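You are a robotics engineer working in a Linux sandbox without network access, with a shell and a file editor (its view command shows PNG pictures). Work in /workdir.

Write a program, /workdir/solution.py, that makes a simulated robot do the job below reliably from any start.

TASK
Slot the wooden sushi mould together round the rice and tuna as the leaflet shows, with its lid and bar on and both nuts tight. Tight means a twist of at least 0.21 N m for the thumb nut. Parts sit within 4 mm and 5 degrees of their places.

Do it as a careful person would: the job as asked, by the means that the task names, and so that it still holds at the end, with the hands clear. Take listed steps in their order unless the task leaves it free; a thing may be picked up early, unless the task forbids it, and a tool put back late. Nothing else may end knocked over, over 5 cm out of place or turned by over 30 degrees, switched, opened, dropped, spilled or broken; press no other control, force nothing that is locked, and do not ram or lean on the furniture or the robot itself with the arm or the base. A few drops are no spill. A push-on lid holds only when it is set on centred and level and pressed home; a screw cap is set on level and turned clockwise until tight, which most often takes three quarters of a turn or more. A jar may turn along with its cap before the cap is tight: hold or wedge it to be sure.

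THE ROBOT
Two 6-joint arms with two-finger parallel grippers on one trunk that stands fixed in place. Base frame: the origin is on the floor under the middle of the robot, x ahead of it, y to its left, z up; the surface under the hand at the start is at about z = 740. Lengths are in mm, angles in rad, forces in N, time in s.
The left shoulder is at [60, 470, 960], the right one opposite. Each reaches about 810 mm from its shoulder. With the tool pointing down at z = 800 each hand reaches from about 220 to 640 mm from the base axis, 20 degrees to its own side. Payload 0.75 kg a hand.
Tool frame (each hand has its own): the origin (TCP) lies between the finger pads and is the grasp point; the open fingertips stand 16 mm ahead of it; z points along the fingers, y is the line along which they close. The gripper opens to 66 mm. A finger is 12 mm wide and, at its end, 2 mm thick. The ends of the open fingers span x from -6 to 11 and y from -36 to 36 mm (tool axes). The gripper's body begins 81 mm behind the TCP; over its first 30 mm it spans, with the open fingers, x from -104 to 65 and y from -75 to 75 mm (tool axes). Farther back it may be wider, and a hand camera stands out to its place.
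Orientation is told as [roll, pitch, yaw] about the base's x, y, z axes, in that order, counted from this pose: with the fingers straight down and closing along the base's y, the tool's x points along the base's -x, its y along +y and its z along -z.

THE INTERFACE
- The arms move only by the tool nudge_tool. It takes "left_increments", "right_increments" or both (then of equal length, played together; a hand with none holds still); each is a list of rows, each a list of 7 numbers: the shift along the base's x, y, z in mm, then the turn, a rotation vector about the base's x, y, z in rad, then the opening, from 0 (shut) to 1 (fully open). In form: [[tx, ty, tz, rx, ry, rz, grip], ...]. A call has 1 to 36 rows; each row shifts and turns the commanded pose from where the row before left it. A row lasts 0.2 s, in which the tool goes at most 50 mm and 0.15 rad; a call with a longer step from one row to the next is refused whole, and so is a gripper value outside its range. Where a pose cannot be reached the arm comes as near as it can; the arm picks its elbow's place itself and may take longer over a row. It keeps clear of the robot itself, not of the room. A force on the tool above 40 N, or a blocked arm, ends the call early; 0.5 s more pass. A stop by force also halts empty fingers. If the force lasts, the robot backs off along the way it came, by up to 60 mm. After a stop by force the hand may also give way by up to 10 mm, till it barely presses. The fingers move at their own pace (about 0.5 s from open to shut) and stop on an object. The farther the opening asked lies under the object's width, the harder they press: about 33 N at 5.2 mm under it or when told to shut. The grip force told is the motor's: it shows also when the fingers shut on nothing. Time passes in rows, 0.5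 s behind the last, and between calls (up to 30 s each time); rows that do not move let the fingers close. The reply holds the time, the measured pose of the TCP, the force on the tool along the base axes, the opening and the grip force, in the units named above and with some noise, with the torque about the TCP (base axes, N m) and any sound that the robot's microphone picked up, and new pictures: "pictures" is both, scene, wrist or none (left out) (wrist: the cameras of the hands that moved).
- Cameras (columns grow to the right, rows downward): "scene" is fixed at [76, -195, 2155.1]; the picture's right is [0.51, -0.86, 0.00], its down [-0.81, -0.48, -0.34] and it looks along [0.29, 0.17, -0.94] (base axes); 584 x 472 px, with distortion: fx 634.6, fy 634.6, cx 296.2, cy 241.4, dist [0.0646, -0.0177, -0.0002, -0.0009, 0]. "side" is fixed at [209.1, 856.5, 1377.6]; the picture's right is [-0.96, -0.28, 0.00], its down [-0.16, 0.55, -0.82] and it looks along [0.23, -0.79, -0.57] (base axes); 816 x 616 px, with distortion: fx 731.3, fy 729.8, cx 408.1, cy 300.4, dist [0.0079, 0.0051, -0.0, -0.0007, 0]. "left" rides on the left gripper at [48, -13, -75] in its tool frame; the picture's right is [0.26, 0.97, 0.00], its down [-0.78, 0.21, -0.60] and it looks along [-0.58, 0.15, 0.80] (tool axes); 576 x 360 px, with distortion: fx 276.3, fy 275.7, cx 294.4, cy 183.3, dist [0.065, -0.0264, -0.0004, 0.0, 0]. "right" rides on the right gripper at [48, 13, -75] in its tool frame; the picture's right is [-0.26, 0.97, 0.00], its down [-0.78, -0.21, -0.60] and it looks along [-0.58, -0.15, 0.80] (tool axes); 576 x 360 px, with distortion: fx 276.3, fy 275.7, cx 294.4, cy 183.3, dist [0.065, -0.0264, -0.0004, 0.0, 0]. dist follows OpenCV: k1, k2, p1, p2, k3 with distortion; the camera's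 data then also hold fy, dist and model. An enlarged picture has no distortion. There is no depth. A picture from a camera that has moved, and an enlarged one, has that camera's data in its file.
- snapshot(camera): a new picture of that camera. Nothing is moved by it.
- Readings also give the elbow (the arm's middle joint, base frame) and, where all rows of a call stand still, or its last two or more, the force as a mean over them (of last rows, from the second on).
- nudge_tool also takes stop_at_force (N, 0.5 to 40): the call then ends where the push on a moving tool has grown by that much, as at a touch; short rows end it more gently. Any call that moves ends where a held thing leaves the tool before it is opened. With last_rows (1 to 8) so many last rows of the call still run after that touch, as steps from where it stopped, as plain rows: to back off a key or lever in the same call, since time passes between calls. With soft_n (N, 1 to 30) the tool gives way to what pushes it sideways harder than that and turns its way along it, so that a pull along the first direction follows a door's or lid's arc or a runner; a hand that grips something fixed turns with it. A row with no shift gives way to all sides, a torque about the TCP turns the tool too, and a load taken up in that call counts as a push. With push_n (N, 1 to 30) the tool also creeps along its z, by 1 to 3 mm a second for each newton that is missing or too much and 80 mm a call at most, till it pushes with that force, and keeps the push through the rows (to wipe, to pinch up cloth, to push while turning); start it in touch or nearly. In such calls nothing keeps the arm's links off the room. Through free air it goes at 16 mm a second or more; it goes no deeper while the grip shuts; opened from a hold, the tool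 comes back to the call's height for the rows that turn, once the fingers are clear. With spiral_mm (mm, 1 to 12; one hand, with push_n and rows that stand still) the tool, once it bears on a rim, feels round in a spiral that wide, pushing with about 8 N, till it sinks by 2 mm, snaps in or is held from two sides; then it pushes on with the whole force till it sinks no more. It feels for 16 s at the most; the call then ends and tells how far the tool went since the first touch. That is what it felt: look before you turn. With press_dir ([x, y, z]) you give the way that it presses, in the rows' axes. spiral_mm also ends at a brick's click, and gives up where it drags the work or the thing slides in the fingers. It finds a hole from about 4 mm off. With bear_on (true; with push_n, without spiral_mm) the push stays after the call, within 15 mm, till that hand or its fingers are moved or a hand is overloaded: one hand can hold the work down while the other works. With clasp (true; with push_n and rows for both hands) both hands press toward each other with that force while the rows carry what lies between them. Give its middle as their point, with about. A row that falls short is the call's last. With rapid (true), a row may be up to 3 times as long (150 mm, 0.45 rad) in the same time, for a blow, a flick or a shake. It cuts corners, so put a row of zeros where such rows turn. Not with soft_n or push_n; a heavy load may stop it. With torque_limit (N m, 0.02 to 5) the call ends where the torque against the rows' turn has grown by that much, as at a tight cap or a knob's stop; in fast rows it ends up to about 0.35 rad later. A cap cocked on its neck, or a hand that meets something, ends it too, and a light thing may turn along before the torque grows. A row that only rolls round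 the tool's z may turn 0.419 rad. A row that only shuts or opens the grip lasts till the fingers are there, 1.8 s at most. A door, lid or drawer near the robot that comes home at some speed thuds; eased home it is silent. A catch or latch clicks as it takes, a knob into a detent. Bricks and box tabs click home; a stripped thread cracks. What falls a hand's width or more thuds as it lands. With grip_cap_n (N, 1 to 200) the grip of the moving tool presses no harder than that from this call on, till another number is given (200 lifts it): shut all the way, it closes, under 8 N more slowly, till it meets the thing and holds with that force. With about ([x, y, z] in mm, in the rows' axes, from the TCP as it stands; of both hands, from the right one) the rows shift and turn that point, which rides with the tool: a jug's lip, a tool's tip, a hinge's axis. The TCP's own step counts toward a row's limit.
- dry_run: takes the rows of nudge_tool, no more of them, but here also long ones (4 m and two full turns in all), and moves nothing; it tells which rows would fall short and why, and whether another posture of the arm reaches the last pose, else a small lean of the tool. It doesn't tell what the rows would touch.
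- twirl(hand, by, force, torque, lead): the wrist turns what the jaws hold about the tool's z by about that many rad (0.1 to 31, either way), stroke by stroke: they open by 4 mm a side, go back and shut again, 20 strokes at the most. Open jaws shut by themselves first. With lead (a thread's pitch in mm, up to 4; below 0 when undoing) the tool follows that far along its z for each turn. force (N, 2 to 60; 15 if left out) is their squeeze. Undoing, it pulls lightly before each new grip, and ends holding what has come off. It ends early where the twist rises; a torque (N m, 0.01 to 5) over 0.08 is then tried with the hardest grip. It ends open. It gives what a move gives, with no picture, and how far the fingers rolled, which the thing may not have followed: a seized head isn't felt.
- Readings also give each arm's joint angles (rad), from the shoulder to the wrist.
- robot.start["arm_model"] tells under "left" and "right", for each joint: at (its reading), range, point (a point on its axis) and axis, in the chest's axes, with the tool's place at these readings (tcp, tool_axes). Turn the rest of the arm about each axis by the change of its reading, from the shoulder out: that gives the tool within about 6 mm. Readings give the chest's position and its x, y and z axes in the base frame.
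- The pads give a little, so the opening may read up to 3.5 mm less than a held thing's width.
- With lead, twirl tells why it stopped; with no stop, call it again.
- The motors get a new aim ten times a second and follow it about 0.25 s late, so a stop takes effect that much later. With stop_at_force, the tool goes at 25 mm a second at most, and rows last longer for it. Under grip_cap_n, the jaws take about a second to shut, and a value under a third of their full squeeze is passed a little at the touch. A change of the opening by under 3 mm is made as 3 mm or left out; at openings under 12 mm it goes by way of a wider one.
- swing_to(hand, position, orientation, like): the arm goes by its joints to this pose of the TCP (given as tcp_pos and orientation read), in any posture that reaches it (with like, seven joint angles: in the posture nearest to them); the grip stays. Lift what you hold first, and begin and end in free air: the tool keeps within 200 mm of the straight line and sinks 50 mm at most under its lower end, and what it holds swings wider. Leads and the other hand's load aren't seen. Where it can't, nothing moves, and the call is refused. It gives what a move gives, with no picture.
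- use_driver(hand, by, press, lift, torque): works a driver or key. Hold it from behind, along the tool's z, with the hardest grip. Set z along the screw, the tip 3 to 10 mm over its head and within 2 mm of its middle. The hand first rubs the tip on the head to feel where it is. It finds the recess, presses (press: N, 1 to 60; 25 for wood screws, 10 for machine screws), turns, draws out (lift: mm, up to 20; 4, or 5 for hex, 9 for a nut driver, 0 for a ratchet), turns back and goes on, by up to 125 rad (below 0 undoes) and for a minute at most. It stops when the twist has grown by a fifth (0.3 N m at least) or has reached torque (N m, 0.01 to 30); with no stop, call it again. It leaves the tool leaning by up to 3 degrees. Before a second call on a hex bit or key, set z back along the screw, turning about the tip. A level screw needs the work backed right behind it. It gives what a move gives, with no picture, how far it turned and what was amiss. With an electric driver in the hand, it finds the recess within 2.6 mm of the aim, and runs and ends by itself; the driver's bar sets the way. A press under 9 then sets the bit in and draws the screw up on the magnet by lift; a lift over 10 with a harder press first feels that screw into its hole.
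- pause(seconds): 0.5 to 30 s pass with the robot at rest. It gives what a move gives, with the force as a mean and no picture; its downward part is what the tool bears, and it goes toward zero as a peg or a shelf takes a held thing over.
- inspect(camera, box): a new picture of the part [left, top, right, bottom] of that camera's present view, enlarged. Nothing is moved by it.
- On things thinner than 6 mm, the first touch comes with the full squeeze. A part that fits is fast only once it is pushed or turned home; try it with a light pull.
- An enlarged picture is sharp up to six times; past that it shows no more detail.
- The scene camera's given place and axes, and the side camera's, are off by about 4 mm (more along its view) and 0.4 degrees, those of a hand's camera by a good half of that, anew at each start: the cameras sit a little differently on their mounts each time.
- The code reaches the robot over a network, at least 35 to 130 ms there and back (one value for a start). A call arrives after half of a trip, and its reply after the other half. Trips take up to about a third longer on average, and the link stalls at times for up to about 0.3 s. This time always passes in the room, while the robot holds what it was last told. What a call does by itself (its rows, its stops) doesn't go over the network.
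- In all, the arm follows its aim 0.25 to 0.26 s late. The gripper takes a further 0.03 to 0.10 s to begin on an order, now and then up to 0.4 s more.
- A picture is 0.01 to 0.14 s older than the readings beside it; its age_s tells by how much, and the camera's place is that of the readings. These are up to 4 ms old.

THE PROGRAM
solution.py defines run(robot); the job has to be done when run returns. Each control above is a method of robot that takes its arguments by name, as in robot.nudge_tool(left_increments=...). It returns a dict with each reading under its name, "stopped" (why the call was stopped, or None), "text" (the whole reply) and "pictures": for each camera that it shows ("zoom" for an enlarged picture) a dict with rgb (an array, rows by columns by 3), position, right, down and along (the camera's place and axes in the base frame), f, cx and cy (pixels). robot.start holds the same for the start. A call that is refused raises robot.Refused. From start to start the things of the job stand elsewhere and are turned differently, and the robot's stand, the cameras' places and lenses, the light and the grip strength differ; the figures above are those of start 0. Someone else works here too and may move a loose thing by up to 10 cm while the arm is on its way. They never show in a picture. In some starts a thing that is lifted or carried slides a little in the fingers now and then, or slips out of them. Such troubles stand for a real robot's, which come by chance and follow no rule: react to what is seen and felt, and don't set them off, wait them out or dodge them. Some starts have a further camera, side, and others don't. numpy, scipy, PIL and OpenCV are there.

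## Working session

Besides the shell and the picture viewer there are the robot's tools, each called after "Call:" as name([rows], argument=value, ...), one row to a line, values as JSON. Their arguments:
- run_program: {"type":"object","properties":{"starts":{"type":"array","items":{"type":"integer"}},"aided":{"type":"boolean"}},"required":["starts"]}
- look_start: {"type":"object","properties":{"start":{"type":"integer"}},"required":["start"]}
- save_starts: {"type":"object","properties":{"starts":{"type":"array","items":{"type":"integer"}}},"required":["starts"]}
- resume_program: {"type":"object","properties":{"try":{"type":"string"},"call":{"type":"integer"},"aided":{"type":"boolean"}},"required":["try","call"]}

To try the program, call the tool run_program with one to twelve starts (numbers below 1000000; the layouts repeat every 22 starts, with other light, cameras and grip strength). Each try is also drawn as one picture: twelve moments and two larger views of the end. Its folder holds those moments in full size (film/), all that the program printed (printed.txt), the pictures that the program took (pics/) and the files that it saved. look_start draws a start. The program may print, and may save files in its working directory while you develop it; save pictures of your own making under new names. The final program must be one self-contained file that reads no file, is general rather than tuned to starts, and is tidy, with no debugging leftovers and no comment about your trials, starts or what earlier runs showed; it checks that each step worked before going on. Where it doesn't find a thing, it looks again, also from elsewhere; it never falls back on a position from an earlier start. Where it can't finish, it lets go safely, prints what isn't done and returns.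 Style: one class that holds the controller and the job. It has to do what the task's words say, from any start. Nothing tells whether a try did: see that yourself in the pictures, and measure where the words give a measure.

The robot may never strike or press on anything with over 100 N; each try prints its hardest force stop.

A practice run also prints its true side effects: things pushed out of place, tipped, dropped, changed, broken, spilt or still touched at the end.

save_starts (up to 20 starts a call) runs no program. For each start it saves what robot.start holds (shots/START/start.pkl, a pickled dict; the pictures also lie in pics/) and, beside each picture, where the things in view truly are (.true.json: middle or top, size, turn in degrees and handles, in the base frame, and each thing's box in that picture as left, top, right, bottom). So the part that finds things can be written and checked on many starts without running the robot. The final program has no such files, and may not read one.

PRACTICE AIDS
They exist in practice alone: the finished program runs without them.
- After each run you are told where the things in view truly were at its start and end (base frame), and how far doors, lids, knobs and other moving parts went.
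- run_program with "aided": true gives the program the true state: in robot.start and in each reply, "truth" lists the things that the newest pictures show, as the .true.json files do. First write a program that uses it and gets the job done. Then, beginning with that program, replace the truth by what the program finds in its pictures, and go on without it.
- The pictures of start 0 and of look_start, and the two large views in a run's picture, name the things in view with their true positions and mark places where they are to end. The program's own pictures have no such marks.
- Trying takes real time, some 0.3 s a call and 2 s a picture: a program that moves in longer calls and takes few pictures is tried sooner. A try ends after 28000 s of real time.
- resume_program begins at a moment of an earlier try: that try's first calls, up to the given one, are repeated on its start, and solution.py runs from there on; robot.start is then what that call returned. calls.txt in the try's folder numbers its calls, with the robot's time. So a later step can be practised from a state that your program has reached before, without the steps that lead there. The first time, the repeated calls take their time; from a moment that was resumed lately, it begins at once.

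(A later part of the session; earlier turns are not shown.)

```bash
cd /workdir; cat dev/src/d_estimate.py
```

```text
# ------------------------------------------------------------------ the controller and the job

class MouldBuilder:
    """Assembles the sushi mould.

    One Kalman filter holds the poses of all parts and cameras and the errors of the arms' joints.
    Every picture corrects it through the parts' edges, and every move is planned from it.
    """

    def __init__(self, robot):
        self.robot, self.reply = robot, robot.start
        self.random = np.random.default_rng(0)
        self.state, self.doubt = np.zeros(0), np.zeros((0, 0))
        self.lost = [self.add_node(kind, None, np.eye(4), spread(0, 0), model=MODELS[kind], seat=None, done=False,
                                   doubtful=False, failures=0)
                     for kind in LOOKS for _ in range(max(1, sum(seat.kind == kind for seat in SEATS)))]
        self.parts, self.clips, (self.board, self.base) = [], [], self.lost[:2]
        self.calibrated, self.tries = False, collections.Counter()
        self.board.rest, self.base.rest = pose(turn=-Z * np.pi / 2), pose(turn=Z * np.pi / 2)
        self.left, self.right = self.arms = [self.add_arm(name) for name in ('left', 'right')]
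        self.scene = self.add_camera('scene', None, spread((3, 3, 6), 0.3))

    # -------------------------------------------------------------- what is known

    def add_unknowns(self, doubt):
        slot = slice(len(self.state), len(self.state) + len(doubt))
        self.state, self.doubt = np.r_[self.state, np.zeros(len(doubt))], np.pad(self.doubt, (0, len(doubt)))
        self.doubt[slot, slot] = doubt
        return slot

    def add_node(self, name, parent, rest, doubt, **more):
        return Record(slot=self.add_unknowns(doubt), name=name, parent=parent, rest=rest, chain=None, **more)

    def add_camera(self, name, arm, doubt):
        lens = make_view(self.robot.start['pictures'][name])
        lens.image = lens.rgb = None
        return self.add_node(name, arm, inverse(arm.reading) @ lens.frame if arm else lens.frame, doubt, lens=lens)

    def add_arm(self, name):
        model = self.reply['arm_model'][name]
        home, points, axes, limits = (np.array(model[key])[JOINTS] for key in ('at', 'point', 'axis', 'range'))
        shoulder = points[1]
        stand = self.add_node('stand', None, pose(shoulder + self.reply['chest position']), spread(4, 0.4))
        arm = self.add_node(name, stand, np.eye(4), WANDER, side=np.sign(shoulder[1]), grip=1.0, held=None, grasp=None)
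        tool = pose(model['tcp'] - shoulder, Rotation.from_matrix(np.transpose(model['tool_axes'])).as_matrix())
        arm.chain = Record(home=home, points=points - shoulder, axes=unit(axes), limits=limits, tool=tool)
        arm.bias = self.add_unknowns(np.diag([0.02, 0.02, 0.02, 0.05, 0.05, 0.04]) ** 2)
        self.read(arm)
        arm.shoulder = stand.rest[:3, 3]
        arm.trim, arm.way = -SAG, np.ones(6)
        self.lose_track(arm)
        arm.camera = self.add_camera(name, arm, spread(2.2, 0.25))
        return arm

    def read(self, arm):
        """Takes over the arm's readings from the last reply."""
        turn = Rotation.from_euler('xyz', self.reply[arm.name + '_orientation']).as_matrix()
        arm.reading, arm.gap = pose(self.reply[arm.name + '_tcp_pos'], turn @ DOWN), self.reply[arm.name + '_finger_gap']
        arm.angles = solve(arm.chain, inverse(arm.parent.rest) @ arm.reading,
                           np.array(self.reply[arm.name + '_joint angles'])[JOINTS])

    def locate(self, node):
        """A node's pose, and how it steps (in its own axes) with each unknown."""
        if node is None:
            return np.eye(4), np.zeros((6, len(self.state)))
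        frame, steps = self.locate(node.parent)
        if node.chain:
            tool, jacobian, _ = forward(node.chain, node.angles + self.state[node.bias])
            frame, steps = frame @ tool, carried(tool) @ steps
            steps[:, node.bias] += jacobian
        own = moved(node.rest, self.state[node.slot])
        steps = carried(own) @ steps
        steps[:, node.slot] += np.eye(6)
        return frame @ own, steps

    def where(self, node):
        return self.locate(node)[0]

    def relation(self, one, two):
        """The second node's pose in the frame of the first, and its steps."""
        (first, first_steps), (second, second_steps) = self.locate(one), self.locate(two)
        frame = inverse(first) @ second
        return frame, second_steps - carried(frame) @ first_steps

    def loosen(self, node, doubt):
        self.doubt[node.slot, node.slot] += doubt

    def jolt(self, share=1.0):
        """Allows for the base's sliding on the table, and its parts' shifting, while something is worked into it."""
        self.loosen(self.base, JOLTED * share)
        for part in self.parts:
            self.loosen(part, SETTLED / 100 * share * part.done)

    def attach(self, part, parent):
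        """From now on the part moves with this parent."""
        change = np.eye(len(self.state))
        part.rest, change[part.slot] = self.relation(parent, part)
        part.parent, self.state[part.slot] = parent, 0
        self.doubt = change @ self.doubt @ change.T

    def place(self, part, parent, frame, doubt):
        """Forgets where the part was, and takes it to have this pose on this parent."""
        part.parent, part.rest, self.state[part.slot] = parent, frame, 0
        self.doubt[part.slot] = self.doubt[:, part.slot] = 0
        self.loosen(part, doubt)

    def relations(self, camera, parts):
        frames, steps = zip(*(self.relation(camera, part) for part in parts))
        return frames, np.concatenate(steps)

    def correct(self, camera, parts, fit, doubt):
        """Takes fitted poses into the filter; doubt is what the fit started from."""
        steps, before = self.relations(camera, parts)[1], self.state
        gain = self.doubt @ steps.T @ np.linalg.inv(doubt)
        for _ in range(3):
            miss = np.concatenate([offset(*pair) for pair in zip(self.relations(camera, parts)[0], fit.frames)])
            self.state = before + gain @ (miss + steps @ (self.state - before))
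        doubt = self.doubt + gain @ (fit.doubt - doubt) @ gain.T
        self.doubt = (doubt + doubt.T) / 2

    # -------------------------------------------------------------- looking

    def arm_solids(self, arm, angles=None, jaws=None):
        """The fingers, the hand's body, the forearm and the upper arm as (solid, pose), now or at these readings."""
        stand = self.where(arm.parent)
        tool, _, places = forward(arm.chain, (arm.angles if angles is None else angles) + self.state[arm.bias])
        hand, places = stand @ moved(tool, self.state[arm.slot]), apply(stand, places)
        solids = [(jaws or fingers(round(arm.gap)), hand), (HAND_BODY, hand)]
        for start, end in (places[[2, 4]], places[[1, 2]]):
            along = unit(end - start)
            side = unit(np.cross(along, Z) + 1e-6 * Y)
            solids.append((LINK, pose(start, np.c_[np.cross(side, along), side, along])))
        return solids

    def blockers(self, camera):
        """What may hide an edge from this camera: (owner, solid, inverse pose, margin)."""
        found = [(part, part.model, self.where(part), -0.2) for part in self.parts if part is not self.board]
        for arm in self.arms:
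            solids = self.arm_solids(arm)
            found += [(arm, *solids[0], 1.2)] if arm is camera.parent else [(arm, *each, 4.0) for each in solids]
        return [(owner, model, inverse(frame), margin) for owner, model, frame, margin in found]

    def in_view(self, view, camera, part, edges, blockers):
        """Which of these points of the part lie in the picture, with nothing in front of them."""
        points, frame = apply(self.where(part), edges[:, :3]), self.where(camera)
        shown, points = in_picture(view, apply(inverse(frame), points)), points + 2 * unit(frame[:3, 3] - points)
        for owner, model, back, margin in blockers:
            if owner is not part:
                shown[shown] = ~hides(model, apply(back, frame[:3, 3]), apply(back, points[shown]), margin)
        return shown

    def visible_edges(self, view, camera, part, blockers):
        """The part's edges that this picture should show, some pixels apart."""
        frame = self.relation(camera, part)[0]
        edges = outline(part.model, inverse(frame)[:3, 3])
        edges = edges[self.in_view(view, camera, part, edges, blockers)]
        ends = [project(view, apply(frame, edges[:, :3] + reach * edges[:, 3:6])) for reach in (0, SPACING)]
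        return edges[np.diff(np.cumsum(norm(ends[1] - ends[0])) // 5, prepend=0) > 0]

    def whole_edges(self, view, camera, part):
        """The visible edges of a part and of all that is fitted to it, as if they were one solid's."""
        blockers = self.blockers(camera)
        found = self.visible_edges(view, camera, part, blockers)
        for each in self.parts:
            if each.parent is part and each.done:
                edges, frame = self.visible_edges(view, camera, each, blockers), self.relation(part, each)[0]
                found = np.r_[found, np.c_[apply(frame, edges[:, :3]), edges[:, 3:6] @ frame[:3, :3].T,
                                           edges[:, 6] + found[:, 6].max(initial=0) + 1, edges[:, 7] + 0.3]]
        return found

    def match(self, view, camera, parts, edges):
        """Fits these parts together; takes in those that the picture bears out, and returns them."""
        while parts:
            frames, steps = self.relations(camera, parts)
            doubt = steps @ self.doubt @ steps.T + block_diag(*[spread(0.1, 0.05)] * len(parts))
            fit = fit_edges(view, frames, edges, doubt, self.random)
            self.note(view, camera, parts, frames, edges, fit)
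            # The base and what is on it stand or fall together.
            mould = np.array([len(each) * (self.base in (part, part.parent)) for part, each in zip(parts, edges)])
            good = (fit.support > 0.45) | [part is self.base for part in parts]
            good &= (mould == 0) | (fit.support @ mould > 0.43 * mould.sum())
            if good.all():
                self.correct(camera, parts, fit, doubt)
                break
            parts, edges = (list(itertools.compress(each, good)) for each in (parts, edges))
        return parts

    def examine(self, view, camera, parts):
        """Fits all of these parts that show well enough; returns those found, and those missed."""
        blockers = self.blockers(camera)
        edges = [self.visible_edges(view, camera, part, blockers) for part in parts]
        shown = [len(each) >= 15 for each in edges]
        parts, edges = (list(itertools.compress(each, shown)) for each in (parts, edges))
        found = self.match(view, camera, parts, edges)
        return found, [part for part in parts if part not in found]

    def find_fingertips(self, arm, view):
        """Learns how the camera sits on the open hand."""
        tips = self.add_node('fingertips', arm, np.eye(4), spread(0.05, 0.01), model=fingers(FULL_GAP))
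        edges = self.visible_edges(view, arm.camera, tips, [])
        return self.match(view, arm.camera, [tips], [edges[edges[:, 2] > -15]])

    def note(self, *a):
        pass

    def log(self, *a):
        pass

    def film(self, *a):
        pass

    def photograph(self, camera, points=None):
        """A new picture, enlarged round these points."""
        lens = camera.lens
        middle, half = lens.size / 2, lens.size / 2
        if points is not None:
            pixels = project(lens, apply(inverse(self.where(camera)), points)).clip(0, lens.size)
            half = half * np.clip((np.ptp(pixels, axis=0) / lens.size).max() + 0.03, 1 / 6, 1)
            middle = ((pixels.min(0) + pixels.max(0)) / 2).clip(half, lens.size - half)
        box = [int(each) for each in (*(middle - half), *(middle + half))]
        return make_view(self.robot.inspect(camera=camera.name, box=box)['pictures']['zoom'])

    def corners(self, parts, margin=0):
        return np.concatenate([apply(self.where(part), part.model.box + margin * SIGNS) for part in parts])

    def reconsider(self, view, camera, part, doubt):
        """Whether the picture shows the part; None if too little of it is in view.

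        The part is taken to have shifted, within this doubt, if that fits clearly better.
        """
        edges = [self.whole_edges(view, camera, part)]
        if len(edges[0]) < 15:
            return None
        frames, steps = self.relations(camera, [part])
        known = steps @ self.doubt @ steps.T + spread(0.1, 0.05)
        stayed, shifted = (fit_edges(view, frames, edges, known + doubt * share, self.random) for share in (0.01, 1))
        self.note(view, camera, [part], frames, edges, stayed)
        self.note(view, camera, [part], frames, edges, shifted)
        best, still = max(stayed.support[0], shifted.support[0]), bool(stayed.support[0] > 0.45)
        if part in self.loose() and part.parent is self.board and best < 0.7 and self.displaced(part, [(camera, view)], best):
            return False
        if shifted.support[0] < max(FAIR, stayed.support[0] + (0.15 if still else 0.1)) or len(edges[0]) < 30:
            if part.parent is not camera.parent or camera is self.scene:
                self.match(view, camera, [part], edges)
            return still
        self.loosen(part, doubt)
        self.correct(camera, [part], shifted, known + doubt)
        self.loosen(part, doubt / 30)
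        return True

    def look(self, camera, points=None):
        """Corrects all parts by a new picture; returns those that it should show and doesn't."""
        return self.examine(self.photograph(camera, points), camera, self.parts)[1]

    def sight(self, camera, part, doubt, points=None):
        """Corrects all parts by a new picture; tells whether it shows this one, which may have shifted."""
        view = self.photograph(camera, points)
        self.examine(view, camera, [each for each in self.parts if part not in (each, each.parent)])
        return self.reconsider(view, camera, part, doubt)
```

```bash
cd /workdir; cat dev/src/d_search.py
```

```text
    # -------------------------------------------------------------- searching

    def free_pixels(self, view, camera):
        """The pixels that show the table or the board, for all that is known."""
        frame, pixels = self.where(camera), np.dstack(np.meshgrid(*(np.arange(2, size, 4) for size in view.size)))
        rays = np.dstack([(pixels - view.centre) / view.f, np.ones(pixels.shape[:2])]).reshape(-1, 3) @ frame[:3, :3].T
        points = frame[:3, 3] + rays * (TABLE + 1 - frame[2, 3]) / rays[:, 2:].clip(max=-0.01)
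        solids = [(model, back, margin + 1) for owner, model, back, margin in self.blockers(camera)
                  if owner.parent not in self.lost] + [(DECK, np.eye(4), 0)]
        solids += [(DESK, inverse(lifted(self.where(self.board), -15)), 0)] if self.board in self.parts else []
        hidden = np.any([hides(model, apply(back, frame[:3, 3]), apply(back, points), margin)
                         for model, back, margin in solids], 0)
        return cv2.resize(1 - hidden.reshape(pixels.shape[:2]).astype(np.float32), tuple(view.size))

    def relief(self, *but):
        """The height of all that is known over each cell of the table, but for these parts."""
        heights = np.zeros(GRID.shape[:2], np.float32)
        for model, frame in self.obstacles(*but):
            corners = apply(frame, model.box)[:, :2]
            near = ((GRID >= corners.min(0)) & (GRID <= corners.max(0))).all(-1)
            heights[near] = np.maximum(heights[near], tops(model, frame, GRID[near]))
        return heights

    def overview(self, camera):
        """Corrects the known parts by a new picture of the table, and returns it."""
        points = np.array([[x, y, TABLE] for x in (190, 740) for y in (-600, 600)]) if camera is self.scene else None
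        view = self.photograph(camera, points)
        self.examine(view, camera, [part for part in self.parts if part.parent not in self.lost])
        view.frame, view.free = self.where(camera), self.free_pixels(view, camera)
        return view

    def clues(self, view, part):
        """Where the colours of an overview may show the part."""
        look, last, found = LOOKS[part.name], heading(self.where(part)[:, 0]), []
        pixels = view.free * likeness(view, view.frame, view.free, look.colour)
        for quarters in look.lies:
            length, width, height = part.model.size[[0, 2, 1] if quarters % 2 else [0, 1, 2]]
            cells = from_above(view, view.frame, pixels, (height if quarters else look.top) + 5 * (part is not self.board))
            found += [Record(score=score * (0.8 if quarters and part.name != 'nut' else 1), place=np.array([x, y, TABLE]),
                             turn=last + wrap(turn - last, np.pi), quarters=quarters, scatter=7)
                      for score, x, y, turn in blots(cells, length, width, part.name == 'nut' and quarters % 2 == 0)]
        found.sort(key=lambda clue: -clue.score)
        self.log('  clues', part.name, [(round(float(c.score), 2), c.place[:2].round().tolist(), c.quarters) for c in found[:4]])
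        return [clue for clue in found[:6] if clue.score > max(0.14, 0.5 * found[0].score)]

    def rests(self, part, places, turns):
        """The poses in which the part comes to rest on all else, from these turns with its middle over these places."""
        relief = self.relief(part, *(each for each in self.parts if each.parent is part))
        return settle(part.model, places, np.broadcast_to(turns, (len(places), 3, 3)), -widened(-relief, CELL), self.random)

    def restings(self, part, clues, views):
        """Unlike poses in which the part may rest near the clues: their own, then others as the colours favour them."""
        model, look, count = part.model, LOOKS[part.name], 1200 // len(clues)
        starts = [[*clue.place, clue.quarters * np.pi / 2, 0, clue.turn] for clue in clues]
        for clue, start in zip(clues, list(starts)):
            more = start + self.random.standard_normal((count, 6)) * (*[clue.scatter] * 3, 0.35, 0.1, 2 * clue.scatter / model.size[0])
            starts += list(more + np.outer(self.random.choice(look.lies, count) - clue.quarters, np.r_[0 * X, X * np.pi / 2]))
        places, angles = np.hsplit(np.array(starts), 2)
        frames = self.rests(part, places, Rotation.from_euler('xyz', angles).as_matrix())
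        turns, middles, scores = frames[:, :3, :3], frames[:, :3] @ (*model.middle, 1), np.zeros(len(frames))
        points = 0.85 * (model.stuff - model.middle) @ turns.transpose(0, 2, 1) + middles[:, None]
        for view in views:
            colours = sample(likeness(view, view.frame, view.free, look.colour), project(view, apply(inverse(view.frame), points)))
            scores += (colours.mean(1) - 0.2).clip(0) * (np.abs(unit(view.frame[:3, 3] - middles[0]) @ turns) @ (1 / model.size))
        scores[:len(clues)] = np.inf
        marks = np.stack([middles * (1, 1, 3), turns[..., 0] * (1, 1, 3) * (model.size[0] - model.size[1]) / 2, 70 * turns[..., 2]], 1)
        left = np.array([lie(frame) in look.lies for frame in frames])
        for index in np.argsort(-scores, kind='stable'):
            if left[index]:
                left &= norm(marks - marks[index]).max(1) > 15
                yield frames[index]

    def lying(self, part, frame, lean=0.0):
        """A guess that the part lies about so, as (parent, pose there, doubt); the more it leans, the less sure."""
        lean = max(lean, min(0.25 * leaning(frame) + 0.08 * bool(lie(frame)), 0.12))
        middle, half = apply(frame, part.model.middle), part.model.size[0] / 2
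        across = carried(inverse(pose(middle, Z * heading(frame[:, 0]))) @ frame)
        turns = 0.01 + np.array([lean, lean * min(40 / half, 1), np.clip(6 / half, 0.05, 0.12)])
        doubt = across @ spread((7, 5, 0.5 + 20 * lean), np.degrees(turns)) @ across.T
        return self.board, inverse(self.where(self.board)) @ frame, doubt

    def weigh(self, part, sights):
        """Corrects the part by each of these pictures in turn; returns the share of its edges that they bear out."""
        borne, shown = 0, 10
        for camera, view in sights:
            edges = [self.whole_edges(view, camera, part)]
            if len(edges[0]) >= 15:
                frames, steps = self.relations(camera, [part])
                doubt = steps @ self.doubt @ steps.T + spread(0.1, 0.05)
                fit = fit_edges(view, frames, edges, doubt, self.random)
                borne, shown = borne + fit.support[0] * len(edges[0]), shown + len(edges[0])
                if borne < 0.36 * shown:
                    break
                if fit.support[0] > 0.4:
                    self.correct(camera, [part], fit, doubt)
        return borne / shown

    def trial(self, part, guess, sights):
        """What these pictures make of a guess at the part's pose. What is known stays as it is."""
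        kept = self.state.copy(), self.doubt.copy(), part.parent, part.rest
        self.place(part, *guess)
        merit = self.weigh(part, sights)
        frame, steps = self.relation(part.parent, part)
        found = Record(merit=merit, guess=(part.parent, frame, steps @ self.doubt @ steps.T), frame=self.where(part), sights=sights)
        self.state, self.doubt, part.parent, part.rest = kept
        return found

    def sights(self, cameras, points):
        return [(camera, self.photograph(camera, points)) for camera in cameras]

    def search_near(self, part, clues, view, closely):
        """The best find near these clues from an overview; looking closely, both hands' cameras help."""
        cameras, views = [self.scene], [view]
        if closely:
            for arm in sorted(self.arms, key=lambda each: norm(each.shoulder - clues[0].place)):
                self.look_from(arm, clues[0].place + 40 * Z)
            cameras, views = cameras + [arm.camera for arm in self.arms], views + [self.overview(arm.camera) for arm in self.arms]
        if part is self.board:
            frames = [level(part.model, clue.place, clue.turn) for clue in clues]
            guesses = [(None, frame, spread((20, 20, 2), (0.2, 0.2, 3))) for frame in frames]
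        else:
            frames = list(itertools.islice(self.restings(part, clues, views), 200 if closely else 10))
            guesses = [self.lying(part, frame, 0.08 * closely) for frame in frames]
        if part.parent:
            seats = [self.where(self.base) @ seat.goal for seat in SEATS if seat.kind == part.name and not self.occupant(seat)]
            guesses[:0] = [self.lying(part, frame, 0.1) for frame in (self.where(part), *seats)
                           if norm(frame[:2, 3] - clues[-1].place[:2]) < 80]
        points = np.concatenate([apply(frame, part.model.box + 20 * SIGNS) for frame in frames[:40]])
        sights, finds = self.sights(cameras, points), []
        for guess in guesses:
            finds.append(self.trial(part, guess, sights))
            best = max(finds, key=lambda find: find.merit)
            if best.merit > SURE and (len(finds) > 15 if closely else not lie(best.frame)):
                break
        self.log('  searched', len(finds), finds.index(best), np.sort([find.merit for find in finds])[::-1][:6].round(2).tolist())
        for _ in range(3 * (part is not self.board)):
            twins = [self.trial(part, self.lying(part, frame, 0.04 * closely), sights) for frame in self.twins(part, best.frame)]
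            before, best = best, max([best, *twins], key=lambda find: find.merit)
            if best.merit < before.merit + 0.03:
                break
        return best

    def twins(self, part, frame):
        """Poses that look much like this one: shifted along its long edges, turned over, or tipped the other way."""
        middle = frame @ pose(part.model.middle)
        along = np.outer((-0.2, -0.1, 0.1, 0.2), part.model.size[0] * frame[:3, 0])
        nudges = 12 * np.array([X, -X, Y, -Y])
        rests = self.rests(part, middle[:3, 3] + np.r_[along, nudges], frame[:3, :3])
        found = [*(pose(shift) @ frame for shift in along), middle @ pose(turn=X * np.pi) @ pose(-part.model.middle),
                 *rests[:4], *(pose(-nudge) @ each for nudge, each in zip(nudges, rests[4:]))]
        return [each for each in found if lie(each) in LOOKS[part.name].lies]

    def search(self, part, clues, view, closely):
        """Follows up the clues to a lost part, the best first, and takes the best find if it will do."""
        finds = []
        while clues and not any(find.merit > SURE for find in finds):
            best = max(clues, key=lambda clue: clue.score)
            near = [clue for clue in clues if norm(clue.place - best.place) < 30 + clue.scatter + best.scatter]
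            clues = [clue for clue in clues if clue not in near]
            finds.append(self.search_near(part, near, view, closely))
            finds[-1].worth = finds[-1].merit + best.score / 3
            self.log('  find', finds[-1].merit, best.score, apply(finds[-1].frame, part.model.middle), finds[-1].frame[:3, 2].round(2).tolist())
        found = max((find for find in finds if find.merit > FAIR), key=lambda find: find.worth, default=None)
        if found:
            self.place(part, *found.guess)
            self.weigh(part, found.sights[:1])
            self.lost.remove(part)
            self.parts, part.doubtful = sorted([*self.parts, part], key=rank), not closely and lie(found.frame) > 0
            self.log('FOUND', part.name, 'closely' * closely, apply(self.where(part), part.model.middle), 'merit', found.merit, 'up', self.where(part)[:3, 2].round(2).tolist(), self.versus(part))
            self.film(part)

    def displaced(self, part, sights, merit):
        """Whether the pictures fit the part clearly better than with this merit when it is shifted along its length."""
        frame = self.where(part)
        finds = [self.trial(part, self.lying(part, frame @ pose(X * part.model.size[0] * share)), sights)
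                 for share in np.linspace(-0.4, 0.4, 9)]
        self.log('  displaced?', merit, [(round(float(f.merit), 2), round(offset(frame, f.frame)[0])) for f in finds if f.merit > merit - 0.05])
        return any(find.merit > max(merit + 0.04, FAIR) and abs(offset(frame, find.frame)[0]) > 10 for find in finds)

    def versus(self, *a):
        pass

    def lose(self, part):
        self.log('LOST', part.name)
        self.attach(part, self.board)
        self.parts.remove(part)
        part.seat, part.done = None, False
        self.lost = sorted([*self.lost, part], key=rank)
```

```bash
cd /workdir; cat dev/src/e_motion.py
```

```text
    # -------------------------------------------------------------- moving

    def other(self, arm):
        return self.right if arm is self.left else self.left

    def aim(self, arm, hand, near=None):
        """The joint readings at which the hand truly has this pose."""
        local = inverse(self.where(arm.parent)) @ hand @ inverse(moved(arm.rest, self.state[arm.slot]))
        return solve(arm.chain, local, near) - self.state[arm.bias]

    def take(self, reply):
        """Takes in a move's reply; the farther a hand has gone, the less is known of its place."""
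        self.reply = reply
        for arm in self.arms:
            before = arm.reading
            self.read(arm)
            gone = norm(offset(before, arm.reading) * np.repeat((1, 150), 3))
            kept = np.exp(-(gone + 15 * (gone > 0.3)) / 400)
            self.state[arm.slot] *= kept
            self.doubt[arm.slot] *= kept
            self.doubt[:, arm.slot] *= kept
            self.loosen(arm, (1 - kept ** 2) * WANDER)

    def row(self, arm, frame):
        """The row that takes the commanded pose on to this one. The robot rounds rows to 0.1 mm and 0.01 degree."""
        shift, turn = (frame - arm.sent)[:3, 3].round(1), np.radians(np.degrees(rotvec(frame @ inverse(arm.sent))).round(2))
        arm.sent = pose(arm.sent[:3, 3] + shift, (pose(turn=turn) @ arm.sent)[:3, :3])
        return [*shift.tolist(), *turn.tolist(), arm.grip]

    def send(self, commands, **options):
        """Plays joint commands, given for each arm that moves, as rows. False if they were cut short."""
        rows = {arm: [] for arm in commands}
        for angles in zip(*commands.values()):
            ends = [forward(arm.chain, each)[0] for arm, each in zip(commands, angles)]
            steps = [offset(arm.sent, end) for arm, end in zip(commands, ends)]
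            count = int(max(max(norm(step[:3]) / 46, norm(step[3:]) / 0.14) for step in steps)) + 1
            for arm, start, step in zip(commands, [arm.sent for arm in commands], steps):
                rows[arm] += [self.row(arm, moved(start, step * (index + 1) / count)) for index in range(count)]
        for first in range(0, len(rows[arm]), 36):
            self.take(self.robot.nudge_tool(**options, **{
                arm.name + '_increments': each[first:first + 36] for arm, each in rows.items()}))
            if self.reply['stopped'] or 'out of reach' in self.reply['text']:
                for arm in commands:
                    self.lose_track(arm)
                return False
        return True

    def lose_track(self, arm):
        """After a call that ends by itself, the commanded pose is known only to be near the measured one."""
        arm.target = arm.stuck = arm.angles
        arm.sent, arm.anchored = forward(arm.chain, arm.angles)[0], False

    def anchor(self, arm):
        """In free air, sets the commanded pose to what it is taken to be."""
        frame = arm.parent.rest @ arm.sent
        self.take(self.robot.swing_to(
            hand=arm.name, position=frame[:3, 3].tolist(), like=np.insert(arm.angles, 2, 0).tolist(),
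            orientation=Rotation.from_matrix(frame[:3, :3] @ DOWN).as_euler('xyz').tolist()))
        arm.anchored = True

    def commands(self, arm, path):
        """The commands that take the joints along the path in spite of their sag and friction."""
        commands, (lowest, highest) = [], arm.chain.limits.T
        path = np.clip(path, lowest + 0.04, highest - 0.04)
        for angles in path:
            ahead = (angles - arm.stuck) * arm.way
            back = ahead < -0.002
            arm.way, arm.stuck = np.where(back, -arm.way, arm.way), np.where(back | (ahead > 0), angles, arm.stuck)
            commands.append((angles + arm.trim + arm.way * FRICTION).clip(lowest + 0.01, highest - 0.01))
            commands[-1][2] = max(commands[-1][2], LEAST_BEND)
        arm.target = path[-1]
        return commands

    def learn(self, arm, most):
        """Puts the joints' miss of their aim down to the arm's sag, up to so many rad."""
        miss = (arm.target - arm.angles).clip(-most, most)
        arm.trim = (arm.trim + miss - 0.55 * miss.clip(-0.004, 0.004)).clip(-0.1, 0.1)

    def follow(self, arm, path, learn=0.03, **options):
        """Takes the joints along a path; False if the arm was stopped."""
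        done = self.send({arm: self.commands(arm, path)}, **options)
        self.learn(arm, learn * done)
        if arm.held and not self.holding(arm):
            raise Setback(f'the {arm.held.name} has slipped from the fingers')
        return done

    def line(self, arm, start, end, pace):
        """Joint angles from one set to another, with the hand's height changing evenly; pace is in mm a row."""
        first, last = (forward(arm.chain, angles)[0] for angles in (start, end))
        swing = np.abs(end - start) @ (0.6, 0.4, 0.4, 0.6, 0.5, 0.6)
        count = int(max(norm(last[:3, 3] - first[:3, 3]), 300 * swing) / pace) + 1
        path = []
        for share in np.arange(1, count) / count:
            angles = start + share * (end - start)
            frame = forward(arm.chain, angles)[0]
            frame[2, 3] = first[2, 3] + share * (last[2, 3] - first[2, 3])
            path.append(solve(arm.chain, within_reach(frame), angles))
        return [*path, end]

    def go(self, arm, hand, pace=6.0, learn=0.03):
        """Moves the hand straight on to a true pose nearby."""
        start, end = (forward(arm.chain, angles)[0]
                      for angles in (arm.target, self.aim(arm, self.reachable(arm, hand), arm.target)))
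        step = offset(start, end)
        count, path = int(max(norm(step[:3]), 150 * norm(step[3:])) / pace) + 1, [arm.target]
        for share in np.arange(1, count + 1) / count:
            path.append(solve(arm.chain, moved(start, share * step), path[-1]))
        return self.follow(arm, path[1:], learn)

    def glide(self, arm, hand, lead, learn=0.03):
        """Comes to a pose from a little way off, slowly and with every joint sliding, which lands best."""
        end = self.aim(arm, hand, arm.angles)
        run = end - self.aim(arm, self.reachable(arm, pose(lead) @ hand), end)
        way = np.where(np.abs(run) > 0.002, np.sign(run), (1, 1, 1, -1, 1, 1))
        start = end - way * np.maximum(np.abs(run), RUN_UP)
        path = self.line(arm, arm.target, start, 10.0)
        count = max(10, round(norm(lead) / 3))
        return self.follow(arm, [*path, start, *np.linspace(start, end, count + 1)[1:]], learn)

    def wiggle(self, arm, hand, radius):
        """Moves the hand level in a rosette round a pose, which works a part past the edges that it rests on."""
        return self.follow(arm, [self.aim(arm, pose(radius * np.sin(4 * turn) * pose(turn=Z * turn)[:3, 0]) @ hand, arm.target)
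                                 for turn in np.linspace(0, 2 * np.pi, 33)[1:]], learn=0)

    def reachable(self, arm, hand):
        """The pose, drawn toward the shoulder if it lies beyond the arm's reach."""
        stand = self.where(arm.parent)
        return stand @ within_reach(inverse(stand) @ hand)

    def obstacles(self, *but):
        """All that the arms must keep clear of, as (solid, pose)."""
        found = [(DECK, np.eye(4))] + [(part.model, self.where(part)) for part in self.parts if part not in but]
        fixed = [(DESK, np.eye(4)), *self.clips] if self.board in self.parts else []
        return found + [(model, self.where(self.board) @ frame) for model, frame in fixed]

    def room(self, arm, angles, jaws, obstacles, load=()):
        """The arm's least clearance at these readings, with its load given as (solid, pose in the hand)."""
        solids = self.arm_solids(arm, angles, jaws)[:3]
        solids += [(model, solids[0][1] @ frame) for model, frame in load]
        return min(separation(model, other, back @ frame) - 4 * (model in (HAND_BODY, LINK))
                   for model, back in [(model, inverse(frame)) for model, frame in solids] for other, frame in obstacles)

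    def low_route(self, arm, start, end):
        """Poses that take a loaded hand from one to another, as low and as seldom over other things as can be."""
        swept = np.unwrap([heading(forward(arm.chain, angles)[0][:, 1]) for angles in np.linspace(arm.angles, self.aim(arm, end), 12)])
        yaw, share = swept[-1] - swept[0], np.linspace(0, 1, 25)
        tilt = rotvec(pose(turn=-Z * yaw) @ end @ inverse(start))
        turns = np.array([(pose(turn=Z * yaw * each) @ pose(turn=tilt * each) @ start)[:3, :3] for each in share])
        load = apply(self.relation(arm, arm.held)[0], arm.held.model.probes[::3])
        points = np.r_[load, fingers(round(arm.gap)).probes[::5], HAND_BODY.probes[::3], [WRIST]] @ turns.transpose(0, 2, 1)
        relief = widened(self.relief(arm.held), 22)

        def follow(bends):
            curves = bent(np.r_[start[:2, 3], 0], np.r_[end[:2, 3], 200], bends, len(share))
            places, stages = curves * (1, 1, 0), (curves[..., 2] / 200 * (len(share) - 1)).round().astype(int).clip(0, len(share) - 1)
            swept = points[stages] + places[..., None, :]
            ground = over(relief, swept)
            places[..., 2] = (ground - swept[..., 2]).max(-1) + 25
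            falls = places[..., 2] + swept[..., :len(load), 2].min(-1) - TABLE
            risks = falls / 40 + 4 * (ground[..., :len(load)] > self.where(self.board)[2, 3] + 12).mean(-1)
            risks += ((abs(norm(swept[..., -1, :] + places * Z - arm.shoulder) - 425) - 140).clip(0) / 10) ** 2
            steps = norm(np.diff(places, axis=1)) + 100 * abs(np.diff(share[stages]) * yaw)
            return (steps * (risks[:, 1:] + risks[:, :-1])).sum(1), places, stages, steps

        _, places, stages, steps = (each[0] for each in follow(least(lambda bends: follow(bends)[0], np.full(6, 80.0), self.random)[None]))
        places[[0, -1], 2] = np.maximum(places[[0, -1], 2], (start[2, 3], end[2, 3]))
        gone = np.r_[0, np.cumsum(norm(np.diff(places[:, :2], axis=0)) + 100 * abs(np.diff(share[stages]) * yaw))]
        places[:, 2] = (places[:, 2] - abs(gone[:, None] - gone)).max(1)
        return [pose(place, turn) for place, turn in zip(places, turns[stages])]

    def routes(self, arm, start, end):
        """Ways over the table from one pose to another, as joint angles: for a load first a low one, then ever higher ones."""
        if arm.held:
            route = [arm.angles]
            for frame in self.low_route(arm, start, end):
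                route.append(self.aim(arm, self.reachable(arm, frame), route[-1]))
            if np.abs(np.diff([*route, self.aim(arm, end)], axis=0)).max() < 1:
                yield route[1:]
        for rise in range(0, 181, 30):
            height = max(start[2, 3], end[2, 3]) + rise
            up, down = (self.aim(arm, self.reachable(arm, lifted(frame, height - frame[2, 3])), near)
                        for frame, near in ((start, arm.angles), (end, self.aim(arm, end))))
            yield [up, *self.line(arm, up, down, 25)]
            if height > 1030:
                return

    def travel(self, arm, hand):
        """Takes the hand to a pose in free air, past whatever is in the way."""
        hand, obstacles = self.reachable(arm, hand), self.obstacles(arm.held) + self.arm_solids(self.other(arm))
        load, options = [(arm.held.model, self.relation(arm, arm.held)[0])] if arm.held else [], []
        for route in self.routes(arm, self.where(arm), hand):
            options.append((min(self.room(arm, angles, None, obstacles, load) for angles in route), route))
            if options[-1][0] > 18:
                break
        room, route = max(options, key=lambda option: option[0])
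        self.log('travel', arm.name, hand[:3, 3], 'room', round(room), 'try', len(options), np.array([(self.where(arm.parent) @ forward(arm.chain, q + self.state[arm.bias])[0])[:3, 3] for q in route[::4]]).round().astype(int).tolist() if arm.held else '')
        path = [arm.target]
        for angles in route:
            path += self.line(arm, path[-1], angles, 32)
        if not self.follow(arm, path[1:] + self.line(arm, path[-1], self.aim(arm, hand), 14)):
            raise Setback(f'the {arm.name} arm was stopped on its way')
        if not arm.anchored:
            self.anchor(arm)

    def set_grip(self, arm, gap, squeeze=200):
        arm.grip = float(np.clip(gap / FULL_GAP, 0, 1))
        self.take(self.robot.nudge_tool(grip_cap_n=squeeze, **{
            arm.name + '_increments': [self.row(arm, arm.sent)] * (2 if gap else 8)}))

    def withdraw(self, arm):
        """Lifts the empty hand till its fingers have room to open fully, and opens them."""
        obstacles = self.obstacles()
        for rise in (45, 60, 75, 90):
            hand = self.reachable(arm, lifted(self.where(arm), rise))
            if self.room(arm, self.aim(arm, hand), fingers(FULL_GAP), obstacles) > 7:
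                break
        self.go(arm, hand, pace=6)
        self.set_grip(arm, FULL_GAP)

    def view_pose(self, arm, target, azimuth, elevation, distance):
        """The hand's pose from which its camera sees the target just over the fingertips."""
        sight = -pose(turn=Z * azimuth)[:3, :3] @ (np.cos(elevation), 0, np.sin(elevation))
        ray = arm.camera.rest[:3, :3] @ unit(Z - 0.2 * Y)
        turn = Rotation.align_vectors([sight, unit(np.cross(Z, sight))], [ray, Y], weights=[100, 1])[0].as_matrix()
        return pose(target - sight * distance - turn @ arm.camera.rest[:3, 3], turn)

    def stand_by(self, arm, hand):
        """Takes the open hand to this pose, unless it is there."""
        if norm(offset(self.where(arm), self.reachable(arm, hand)) * np.repeat((1, 150), 3)) > 30:
            arm.grip = 1.0
            self.travel(arm, hand)

    def look_from(self, arm, target):
        """Takes the hand to where its camera sees this point, and the scene camera still does."""
        obstacles, eye = self.obstacles() + self.arm_solids(self.other(arm)), self.where(self.scene)[:3, 3]
        options = []
        for swing, stance in itertools.product(np.linspace(-1.5, 1.5, 7), ((0.9, 330), (0.7, 450), (0.55, 600))):
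            hand = self.view_pose(arm, target, heading(arm.shoulder - target) + swing, *stance)
            options.append((self.strain(arm, hand) + abs(swing) + stance[1] / 100 + self.random.random(), hand))
        for cost, hand in sorted(options, key=lambda option: option[0]):
            if cost < np.inf and self.feasible(arm, hand, FULL_GAP, obstacles, 24) and not any(
                    hides(model, apply(inverse(frame), eye), apply(inverse(frame), [target]), 50)
                    for model, frame in self.arm_solids(arm, self.aim(arm, hand))):
                return self.stand_by(arm, hand)
        return self.park(arm)

    def park(self, arm):
        """Takes the hand back over the robot's deck, out of the scene camera's view of the table."""
        self.stand_by(arm, pinch((70, 190 * arm.side, 1010), -arm.side * np.pi / 2, 0))

    def park_both(self):
        first, second = sorted(self.arms, key=lambda each: each.side * self.where(each)[1, 3])
        with contextlib.suppress(Setback):
            self.park(first)
        self.park(second)
        self.park(first)

    def watch(self, arm):
        """Takes the hand to where its camera sees the other hand work at the mould."""
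        self.stand_by(arm, self.view_pose(arm, apply(self.where(self.base), 60 * Z), arm.side, 0.6, 400))
```

```bash
cd /workdir; sed -n 1,290p dev/src/f_handle.py
```

```text
    # -------------------------------------------------------------- choosing a grasp

    def strain(self, arm, hand, grace=0):
        """A cost for how far the arm must stretch or fold to have its hand at this pose."""
        away = norm(apply(hand, WRIST) - arm.shoulder)
        return np.inf if away > STRETCH + grace else (max(away - 520, 300 - away, 0) / 30) ** 2

    def feasible(self, arm, hand, gap, obstacles, margin=1.5, blunt=4.5):
        """Whether the joints allow this pose with some play, and the arm touches nothing there."""
        angles, (least, most) = self.aim(arm, hand), arm.chain.limits.T
        return ((np.minimum(angles - least, most - angles) > (0.2, 0.05, 0.3, 0.3, 0.2, 0.25)).all() and angles[4] > 0.3
                and self.room(arm, angles, fingers(gap, blunt), obstacles) > margin)

    def turns(self, seat):
        """The seat in each of the turns in which a part can go into it."""
        return [Record(**{**vars(seat), 'on': self.base, 'goal': seat.goal @ pose(turn=Z * spin), 'step': seat})
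                for spin in spins(seat.kind)]

    def fittings(self, arm, hold, seat):
        """The turns of the seat that the arm reaches with a part that is held so, each with a cost."""
        if abs(hold[0, 3]) > 50 or seat.kind == 'nut' and hold[2, 2] > -0.997:
            return []
        base = self.where(self.base)
        costs = [(self.strain(arm, lifted(base @ turned.goal @ hold, seat.hover + 10)), turned) for turned in self.turns(seat)]
        return [(cost, turned) for cost, turned in costs if cost < np.inf]

    def drop(self, seat, hold):
        """From how high a part that is held so must be let go, for the fingertips to stay above the seat's floor."""
        return max(seat.floor - apply(seat.goal @ hold, fingers(12).probes)[:, 2].min(), 0)

    def fits_in(self, arm, part, seat, hold, width, margin=1.5):
        """Whether the seat is free, and the hand has room there to let go of the part, which it holds across this width."""
        goal = self.where(seat.on) @ lifted(seat.goal, self.drop(seat, hold))
        return (all(separation(part.model, each.model, inverse(goal) @ self.where(each)) > 0 for each in self.loose() if each is not part)
                and self.feasible(arm, goal @ hold, width + RELEASE, self.obstacles(part), margin))

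    def takes(self, arm, frame, grasp, others, spare=0):
        """Whether the arm has room for this grasp on a part that has this pose, among these other things."""
        return self.strain(arm, frame @ grasp.askew) < np.inf and all(
            self.feasible(arm, frame @ grasp.askew, gap, others, blunt=2.0) for gap in (grasp.gap + spare, grasp.width))

    def plan(self, part, seat):
        """The arm and grasp that take the part to its seat, or failing that, nearer to it; None if none does.

        After grasps that have failed, the choice is partly by chance.
        """
        frame, others, options = self.where(part), self.obstacles(part), []
        for arm, quarters in itertools.product(self.arms, {0, lie(frame)}):
            for grasp in grasps(part.name, quarters):
                cost = grasp.cost + self.strain(arm, frame @ grasp.askew) + part.failures * self.random.random()
                if cost < np.inf and (frame @ grasp.askew)[2, 2] < 0.1:
                    goals = [(4 * DETOUR, 'aside'), *[(2 * DETOUR, 'over')] * grasp.aside] if quarters else [
                        (DETOUR, 'aside'), *self.fittings(arm, grasp.square, seat)]
                    options += [(cost + more, arm, grasp, goal) for more, goal in goals]
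        takes = functools.lru_cache(maxsize=None)(lambda arm, grasp: self.takes(arm, frame, grasp, others))
        for cost, arm, grasp, goal in sorted(options, key=lambda option: option[0]):
            if takes(arm, grasp) and (
                    self.meeting(arm, part, grasp.square, grasp.width, seat) if goal == 'over' else
                    self.free_spot(arm, part, grasp.square, grasp, seat) if goal == 'aside' else
                    self.fits_in(arm, part, goal, grasp.square, grasp.width)):
                self.log('PLAN', part.name, arm.name, 'cost', round(cost, 1), goal if isinstance(goal, str) else 'direct', grasp.square[:3, 3], 'pitch', round(grasp.pitch, 2), 'roll', grasp.roll, 'lie', grasp.quarters, 'gap', grasp.gap)
                return arm, grasp, goal == 'over'
        return None

    def meeting(self, giver, part, hold, width, seat):
        """An upright grasp for the other hand, and the part's pose in the air for it to take over; or None."""
        taker, obstacles = self.other(giver), self.obstacles(part)
        giving = [(fingers(width + OPENING), hold), (fingers(width), hold), (HAND_BODY, hold)]
        options = [(grasp.cost + DETOUR * (not self.fittings(taker, grasp.square, seat)), grasp)
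                   for grasp in grasps(part.name) if not grasp.roll and abs(grasp.pitch) < 0.8]
        clear = (grasp for _, grasp in sorted(options, key=lambda option: option[0]) if all(
            separation(model, other, inverse(grasp.square) @ frame) > (25 if HAND_BODY in (model, other) else 4.5)
            for model in (fingers(grasp.gap), fingers(grasp.width), HAND_BODY) for other, frame in giving))
        for grasp in itertools.islice(clear, 4):
            ways = np.array([hold[:3, 2] - grasp.square[:3, 2], hold[:3, 2] + grasp.square[:3, 2] + 0.01 * X])
            turn = Rotation.align_vectors([-Y * giver.side, -Z], unit(ways))[0].as_matrix()
            for scatter in np.linspace(0, 1, 25):
                step = scatter * self.random.standard_normal(6) * (40, 40, 20, 0.4, 0.4, 0.4)
                frame = pose((360, 0, 960) + step[:3], step[3:]) @ pose(turn=turn) @ pose(-grasp.square[:3, 3])
                if all(self.strain(arm, hand) < 1 and self.feasible(arm, hand, 50, obstacles, 20) for arm, hand in (
                        (giver, frame @ hold), (taker, frame @ grasp.square), (taker, frame @ grasp.square @ pose(-90 * Z)))):
                    return grasp, frame
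        return None

    def pushes(self, part):
        """Ways to push a part past all else, the best first: through which point, which way, how far, and its end pose."""
        frame, model = self.where(part), part.model
        flat, middle = level(model, Z, heading(frame[:, 0]), lie(frame))[:3, :3], apply(frame, model.middle)
        # A part that leans on the board's edge is best pushed up on to it.
        downhill = frame[:3, :3] @ flat[2] * (1, 1, 0)
        leans = norm(downhill) > 0.1
        others, found = self.obstacles(part, *[self.board] * int(leans)), []
        for turn, length, aside in itertools.product(np.arange(48) * np.pi / 24, (35, 55, 75), (0, -0.42, 0.42)):
            way, lever = pose(turn=Z * turn)[:3, 0], aside * model.size[0] * flat[:, 0]
            face = 1 if aside else np.argmax(abs(way @ flat) / model.size)
            if part.name != 'nut' and abs(way @ flat)[face] < 0.88 or aside and model.size[0] < 100:
                continue
            swing = np.cross(lever, way) / (lever @ lever + model.size[0] ** 2 / 12)
            steps = [pose(middle + lever + way * gone + 3 * Z, swing * gone) @ pose(-middle - lever)
                     for gone in np.linspace(length, 8, 4)]
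            if all(separation(model, other, inverse(step @ frame) @ place) > -1 for step in steps for other, place in others):
                place, ends = apply(steps[0], middle), apply(steps[0] @ frame, np.outer((-1, 1), X * HOLDS[part.name].reach))
                cost = length + 150 * leans * way @ unit(downhill) + norm(place - (430, 0, TABLE)) / 4 + 50 * abs(aside)
                cost += 2 * max(min(norm(ends - arm.shoulder).min() for arm in self.arms), 580)
                found.append(Record(cost=cost + 20 * self.random.random(), through=middle + lever, way=way, length=length,
                                    place=place, turn=steps[0][:3, :3] @ flat))
        if found:
            places, turns = np.array([push.place for push in found]), np.array([push.turn for push in found])
            for push, end in zip(found, self.rests(part, places, turns)):
                push.end = end
        return sorted(found, key=lambda push: push.cost)

    def poking(self, places, turn):
        """Arms that reach these places with the fingertips, each with the hand's poses there; the most upright first."""
        leans = sorted(itertools.product(np.linspace(-0.9, 0.9, 13), spins('nut')),
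                       key=lambda lean: abs(lean[0]) + abs(wrap(lean[1], np.pi / 2)) / 2)
        for (pitch, spin), arm in itertools.product(leans, self.arms):
            tips = pinch((0, 0, 0), turn + spin, pitch) @ pose(-FINGERTIP)
            if all(self.strain(arm, pose(place) @ tips) < 5 for place in places[[0, -1]]):
                yield arm, [pose(place) @ tips for place in places]

    def pushing(self, part, push, ground):
        """Arms, and the poses in which their shut fingers push a part so: from behind it, or else bearing on its top."""
        frame, count = self.where(part), round(push.length / 2.5)
        places = push.through + np.outer(np.arange(-80, count) * 2.5, push.way)
        touch = np.argmax((abs(apply(inverse(frame), places) - part.model.middle) < part.model.size / 2 + 1).all(1))
        behind, above = places[touch - 10:touch + count].copy(), places[80:]
        behind[:, 2] = np.maximum(over(ground, behind[None])[0] + 3, (push.through[2] + 5) * (part.name == 'lid' and not lie(frame)))
        for arm, hands in self.poking(behind, heading(push.way)):
            gaps = np.array([separation(fingers(0), part.model, inverse(hand) @ frame) for hand in hands[:16]])
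            if gaps.min() < -1.5 and gaps[0] > 5:
                hands = hands[np.argmax(gaps < 5) - 1:][:count + 4]
                yield arm, [lifted(hand, max(hands[3][2, 3] - 9 - hand[2, 3], 0)) for hand in hands]
        if part.name not in SQUEEZED and leaning(frame) < 0.1:
            above[:, 2] = tops(part.model, frame, above[:1]) - 3
            yield from self.poking(np.r_[above[:1] + 8 * Z, above], heading(push.way))

    def shove(self, part):
        """Pushes a part that no hand can take to where one can, or failing that, elsewhere."""
        others, ground, pushes = self.obstacles(part), widened(self.relief(part), 8), self.pushes(part)
        plain = [grasp for grasp in grasps(part.name, lie(self.where(part))) if not grasp.roll and grasp.cost < 11]
        plain = [plain[index] for index in self.random.permutation(len(plain))[:24]]
        good = (push for push in pushes if any(
            self.strain(arm, push.end @ grasp.askew) < 5 and self.takes(arm, push.end, grasp, others, 6)
            for grasp in plain for arm in self.arms))
        ways = ((push, *way) for push in itertools.chain(good, pushes) for way in self.pushing(part, push, ground))
        for push, arm, hands in ways:
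            if all(self.feasible(arm, hand, 0, others, blunt=2.0) for hand in hands[::3]):
                break
        else:
            raise Setback(f'no hand can take the {part.name}')
        back = inverse(self.where(part))
        self.log('SHOVE', part.name, arm.name, hands[0][:3, 3], hands[0][:3, 2], push.way * push.length, push.through - self.where(part)[:3, 3])
        self.watch(self.other(arm))
        self.close_in(arm, part, back @ hands[0], 0)
        self.follow(arm, [self.aim(arm, self.where(part) @ back @ hand, arm.target) for hand in hands], 0.005)
        self.go(arm, pose(8 * Z - 8 * push.way) @ self.where(arm), pace=4)
        self.place(part, *self.lying(part, push.end))
        self.withdraw(arm)

    # -------------------------------------------------------------- taking and setting down

    def find_again(self, arm, part):
        """Makes sure through the hand's camera that a part is about where it is taken to be."""
        lean = leaning(self.where(part))
        if self.sight(arm.camera, part, NUDGED + spread((0, 0, 15 * lean), np.degrees(lean) / 2)) is False:
            part.doubtful = True
            raise Setback(f'the {part.name} is not where it was')

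    def close_in(self, arm, part, hold, gap, back=Z):
        """Brings the open fingers round a part, looking on the way; hold is the hand's pose in the part's frame."""
        def hand(away=0):
            return pose(back * away) @ self.where(part) @ hold

        self.set_grip(arm, FULL_GAP)
        self.travel(arm, hand(90))
        self.find_again(arm, part)
        if self.strain(arm, hand(), 6) == np.inf or not self.feasible(arm, hand(), gap, self.obstacles(), -1):
            raise Setback(f'the {part.name} has to be taken another way')
        self.set_grip(arm, gap)
        self.go(arm, hand(50), pace=12)
        self.glide(arm, hand(25), 25 * back)
        self.find_again(arm, part)
        for attempt in range(8):
            self.glide(arm, hand(), 25 * back, learn=0.006)
            self.find_again(arm, part)
            miss = np.abs((self.where(arm) - hand())[:3, 3])
            self.log('  close_in', (self.where(arm) - hand())[:3, 3])
            if (miss < np.array([1.5, 1.5, 0.8]) * (1 + attempt / 4)).all():
                return
            if attempt and miss[2] > 5:
                break
        raise Setback(f'the fingers do not get round the {part.name}')

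    def slide_doubt(self, arm):
        across = carried(self.relation(arm, arm.held)[0])
        return across @ SLID @ across.T

    def holding(self, arm):
        return arm.gap > arm.grasp.width - 6

    def check_hold(self, arm, around=None):
        """Makes sure that the part is still in the fingers, and looks whether it has slid there; False if unseen.

        Given points to look at, the other hand's camera looks too.
        """
        part = arm.held
        if not self.holding(arm):
            raise Setback(f'the {part.name} is not in the fingers')
        seen = [self.sight(arm.camera, part, self.slide_doubt(arm))]
        if around is not None:
            seen.append(self.sight(self.other(arm).camera, part, self.slide_doubt(arm), around))
            if not any(seen):
                self.find_in_hand(arm)
        self.log('  hold', seen, arm.gap, offset(np.eye(4), pose(turn=DOWN) @ self.relation(part, arm)[0]) * np.repeat((1, 57.3), 3))
        return any(seen)

    def find_in_hand(self, arm):
        """Looks whether the held part has slid or swung far in the fingers."""
        part, frame, tips = arm.held, self.relation(arm, arm.held)[0], pose(FINGERTIP)
        sights = self.sights([self.other(arm).camera], self.corners([part], 60)) + self.sights([arm.camera], None)
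        frames = [tips @ pose(turn=Y * swing) @ inverse(tips) @ frame @ pose(X * shift)
                  for swing in np.linspace(-1.1, 1.1, 11) for shift in (-30, -15, 0, 15, 30)]
        best = max((self.trial(part, (arm, each, carried(each) @ SLID @ carried(each).T), sights) for each in frames),
                   key=lambda find: find.merit)
        self.log('  IN HAND', best.merit, offset(frame, best.guess[1]) * np.repeat((1, 57.3), 3))
        if best.merit > FAIR:
            self.place(part, *best.guess)
            raise Setback(f'the {part.name} has swung in the fingers')

    def grip(self, arm, part, grasp, back=Z):
        """Shuts the fingers on a part, coming from this side."""
        self.close_in(arm, part, grasp.askew, grasp.gap, back)
        self.set_grip(arm, 0, HOLDS[part.name].squeeze)
        if not -6 < arm.gap - grasp.width < 4:
            raise Setback(f'the fingers have missed the {part.name}')
        arm.held, arm.grasp, part.seat = part, grasp, None
        part.model = part.model if grasp.quarters else SQUEEZED.get(part.name, part.model)
        self.attach(part, arm)
        # The fingers bring the part into their middle and square it.
        line = part.rest[:3, :3] @ grasp.square[:3, 1]
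        square = Rotation.align_vectors([Y], [line])[0].as_matrix()
        part.rest = pose(FINGERTIP, square) @ pose(-FINGERTIP) @ part.rest
        part.rest[1, 3] -= apply(part.rest, grasp.square[:3, 3])[1]
        across = carried(part.rest)
        self.loosen(part, across @ spread(0.6, (0.8, 0.8, 0.5)) @ across.T * (1 + 30 * abs(grasp.roll)) ** 2)

    def pick(self, arm, part, grasp):
        self.grip(arm, part, grasp)
        self.go(arm, lifted(self.where(arm), 35), pace=5)
        self.check_hold(arm)
        self.look(arm.camera)

    def hand_over(self, giver, seat):
        """Has the other hand take a part that had fallen over by its top, and returns that hand."""
        part, taker, hold = giver.held, self.other(giver), self.relation(giver.held, giver)[0]
        grasp, frame = self.meeting(giver, part, hold, giver.grasp.width, seat) or (None, None)
        if not grasp:
            raise Setback(f'the other hand cannot take the {part.name}')
        self.log('HANDOVER', grasp.square[:3, 3], round(grasp.pitch, 2), (frame @ hold)[:3, 2:].T, (frame @ grasp.square)[:3, 2:].T)
        self.park(taker)
        self.travel(giver, frame @ hold)
        self.loosen(part, self.slide_doubt(giver) / 50)
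        self.check_hold(giver)
        try:
            self.grip(taker, part, grasp, -(frame @ grasp.square)[:3, 2])
        finally:
            self.film(part)
            free, width = (giver, giver.grasp.width) if taker.held else (taker, grasp.width)
            free.held = None
            self.set_grip(free, width + OPENING)
            self.go(free, self.where(free) @ pose(-70 * Z), pace=5)
        self.check_hold(taker)
        self.park(giver)
        self.watch(giver)
        return taker

    def inspect_work(self, arm, part):
        """Looks at a part that was just let go through both hands' cameras; True if one of them finds it."""
        found = self.sight(self.other(arm).camera, part, SETTLED, self.corners([part], 35))
        return self.sight(arm.camera, part, SETTLED * (not found)) or found

    def carrying(self, arm, seat, rise=0.0):
        """The hand's pose at which the part that it holds is this high over the seat."""
        return self.where(seat.on) @ lifted(seat.goal, rise) @ self.relation(arm.held, arm)[0]

    def astray(self, part, seat, rise=0.0):
        """How far each corner of the part is from its place, along the axes of what it is to sit on."""
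        return apply(self.relation(seat.on, part)[0], part.model.box) - apply(lifted(seat.goal, rise), part.model.box)
```

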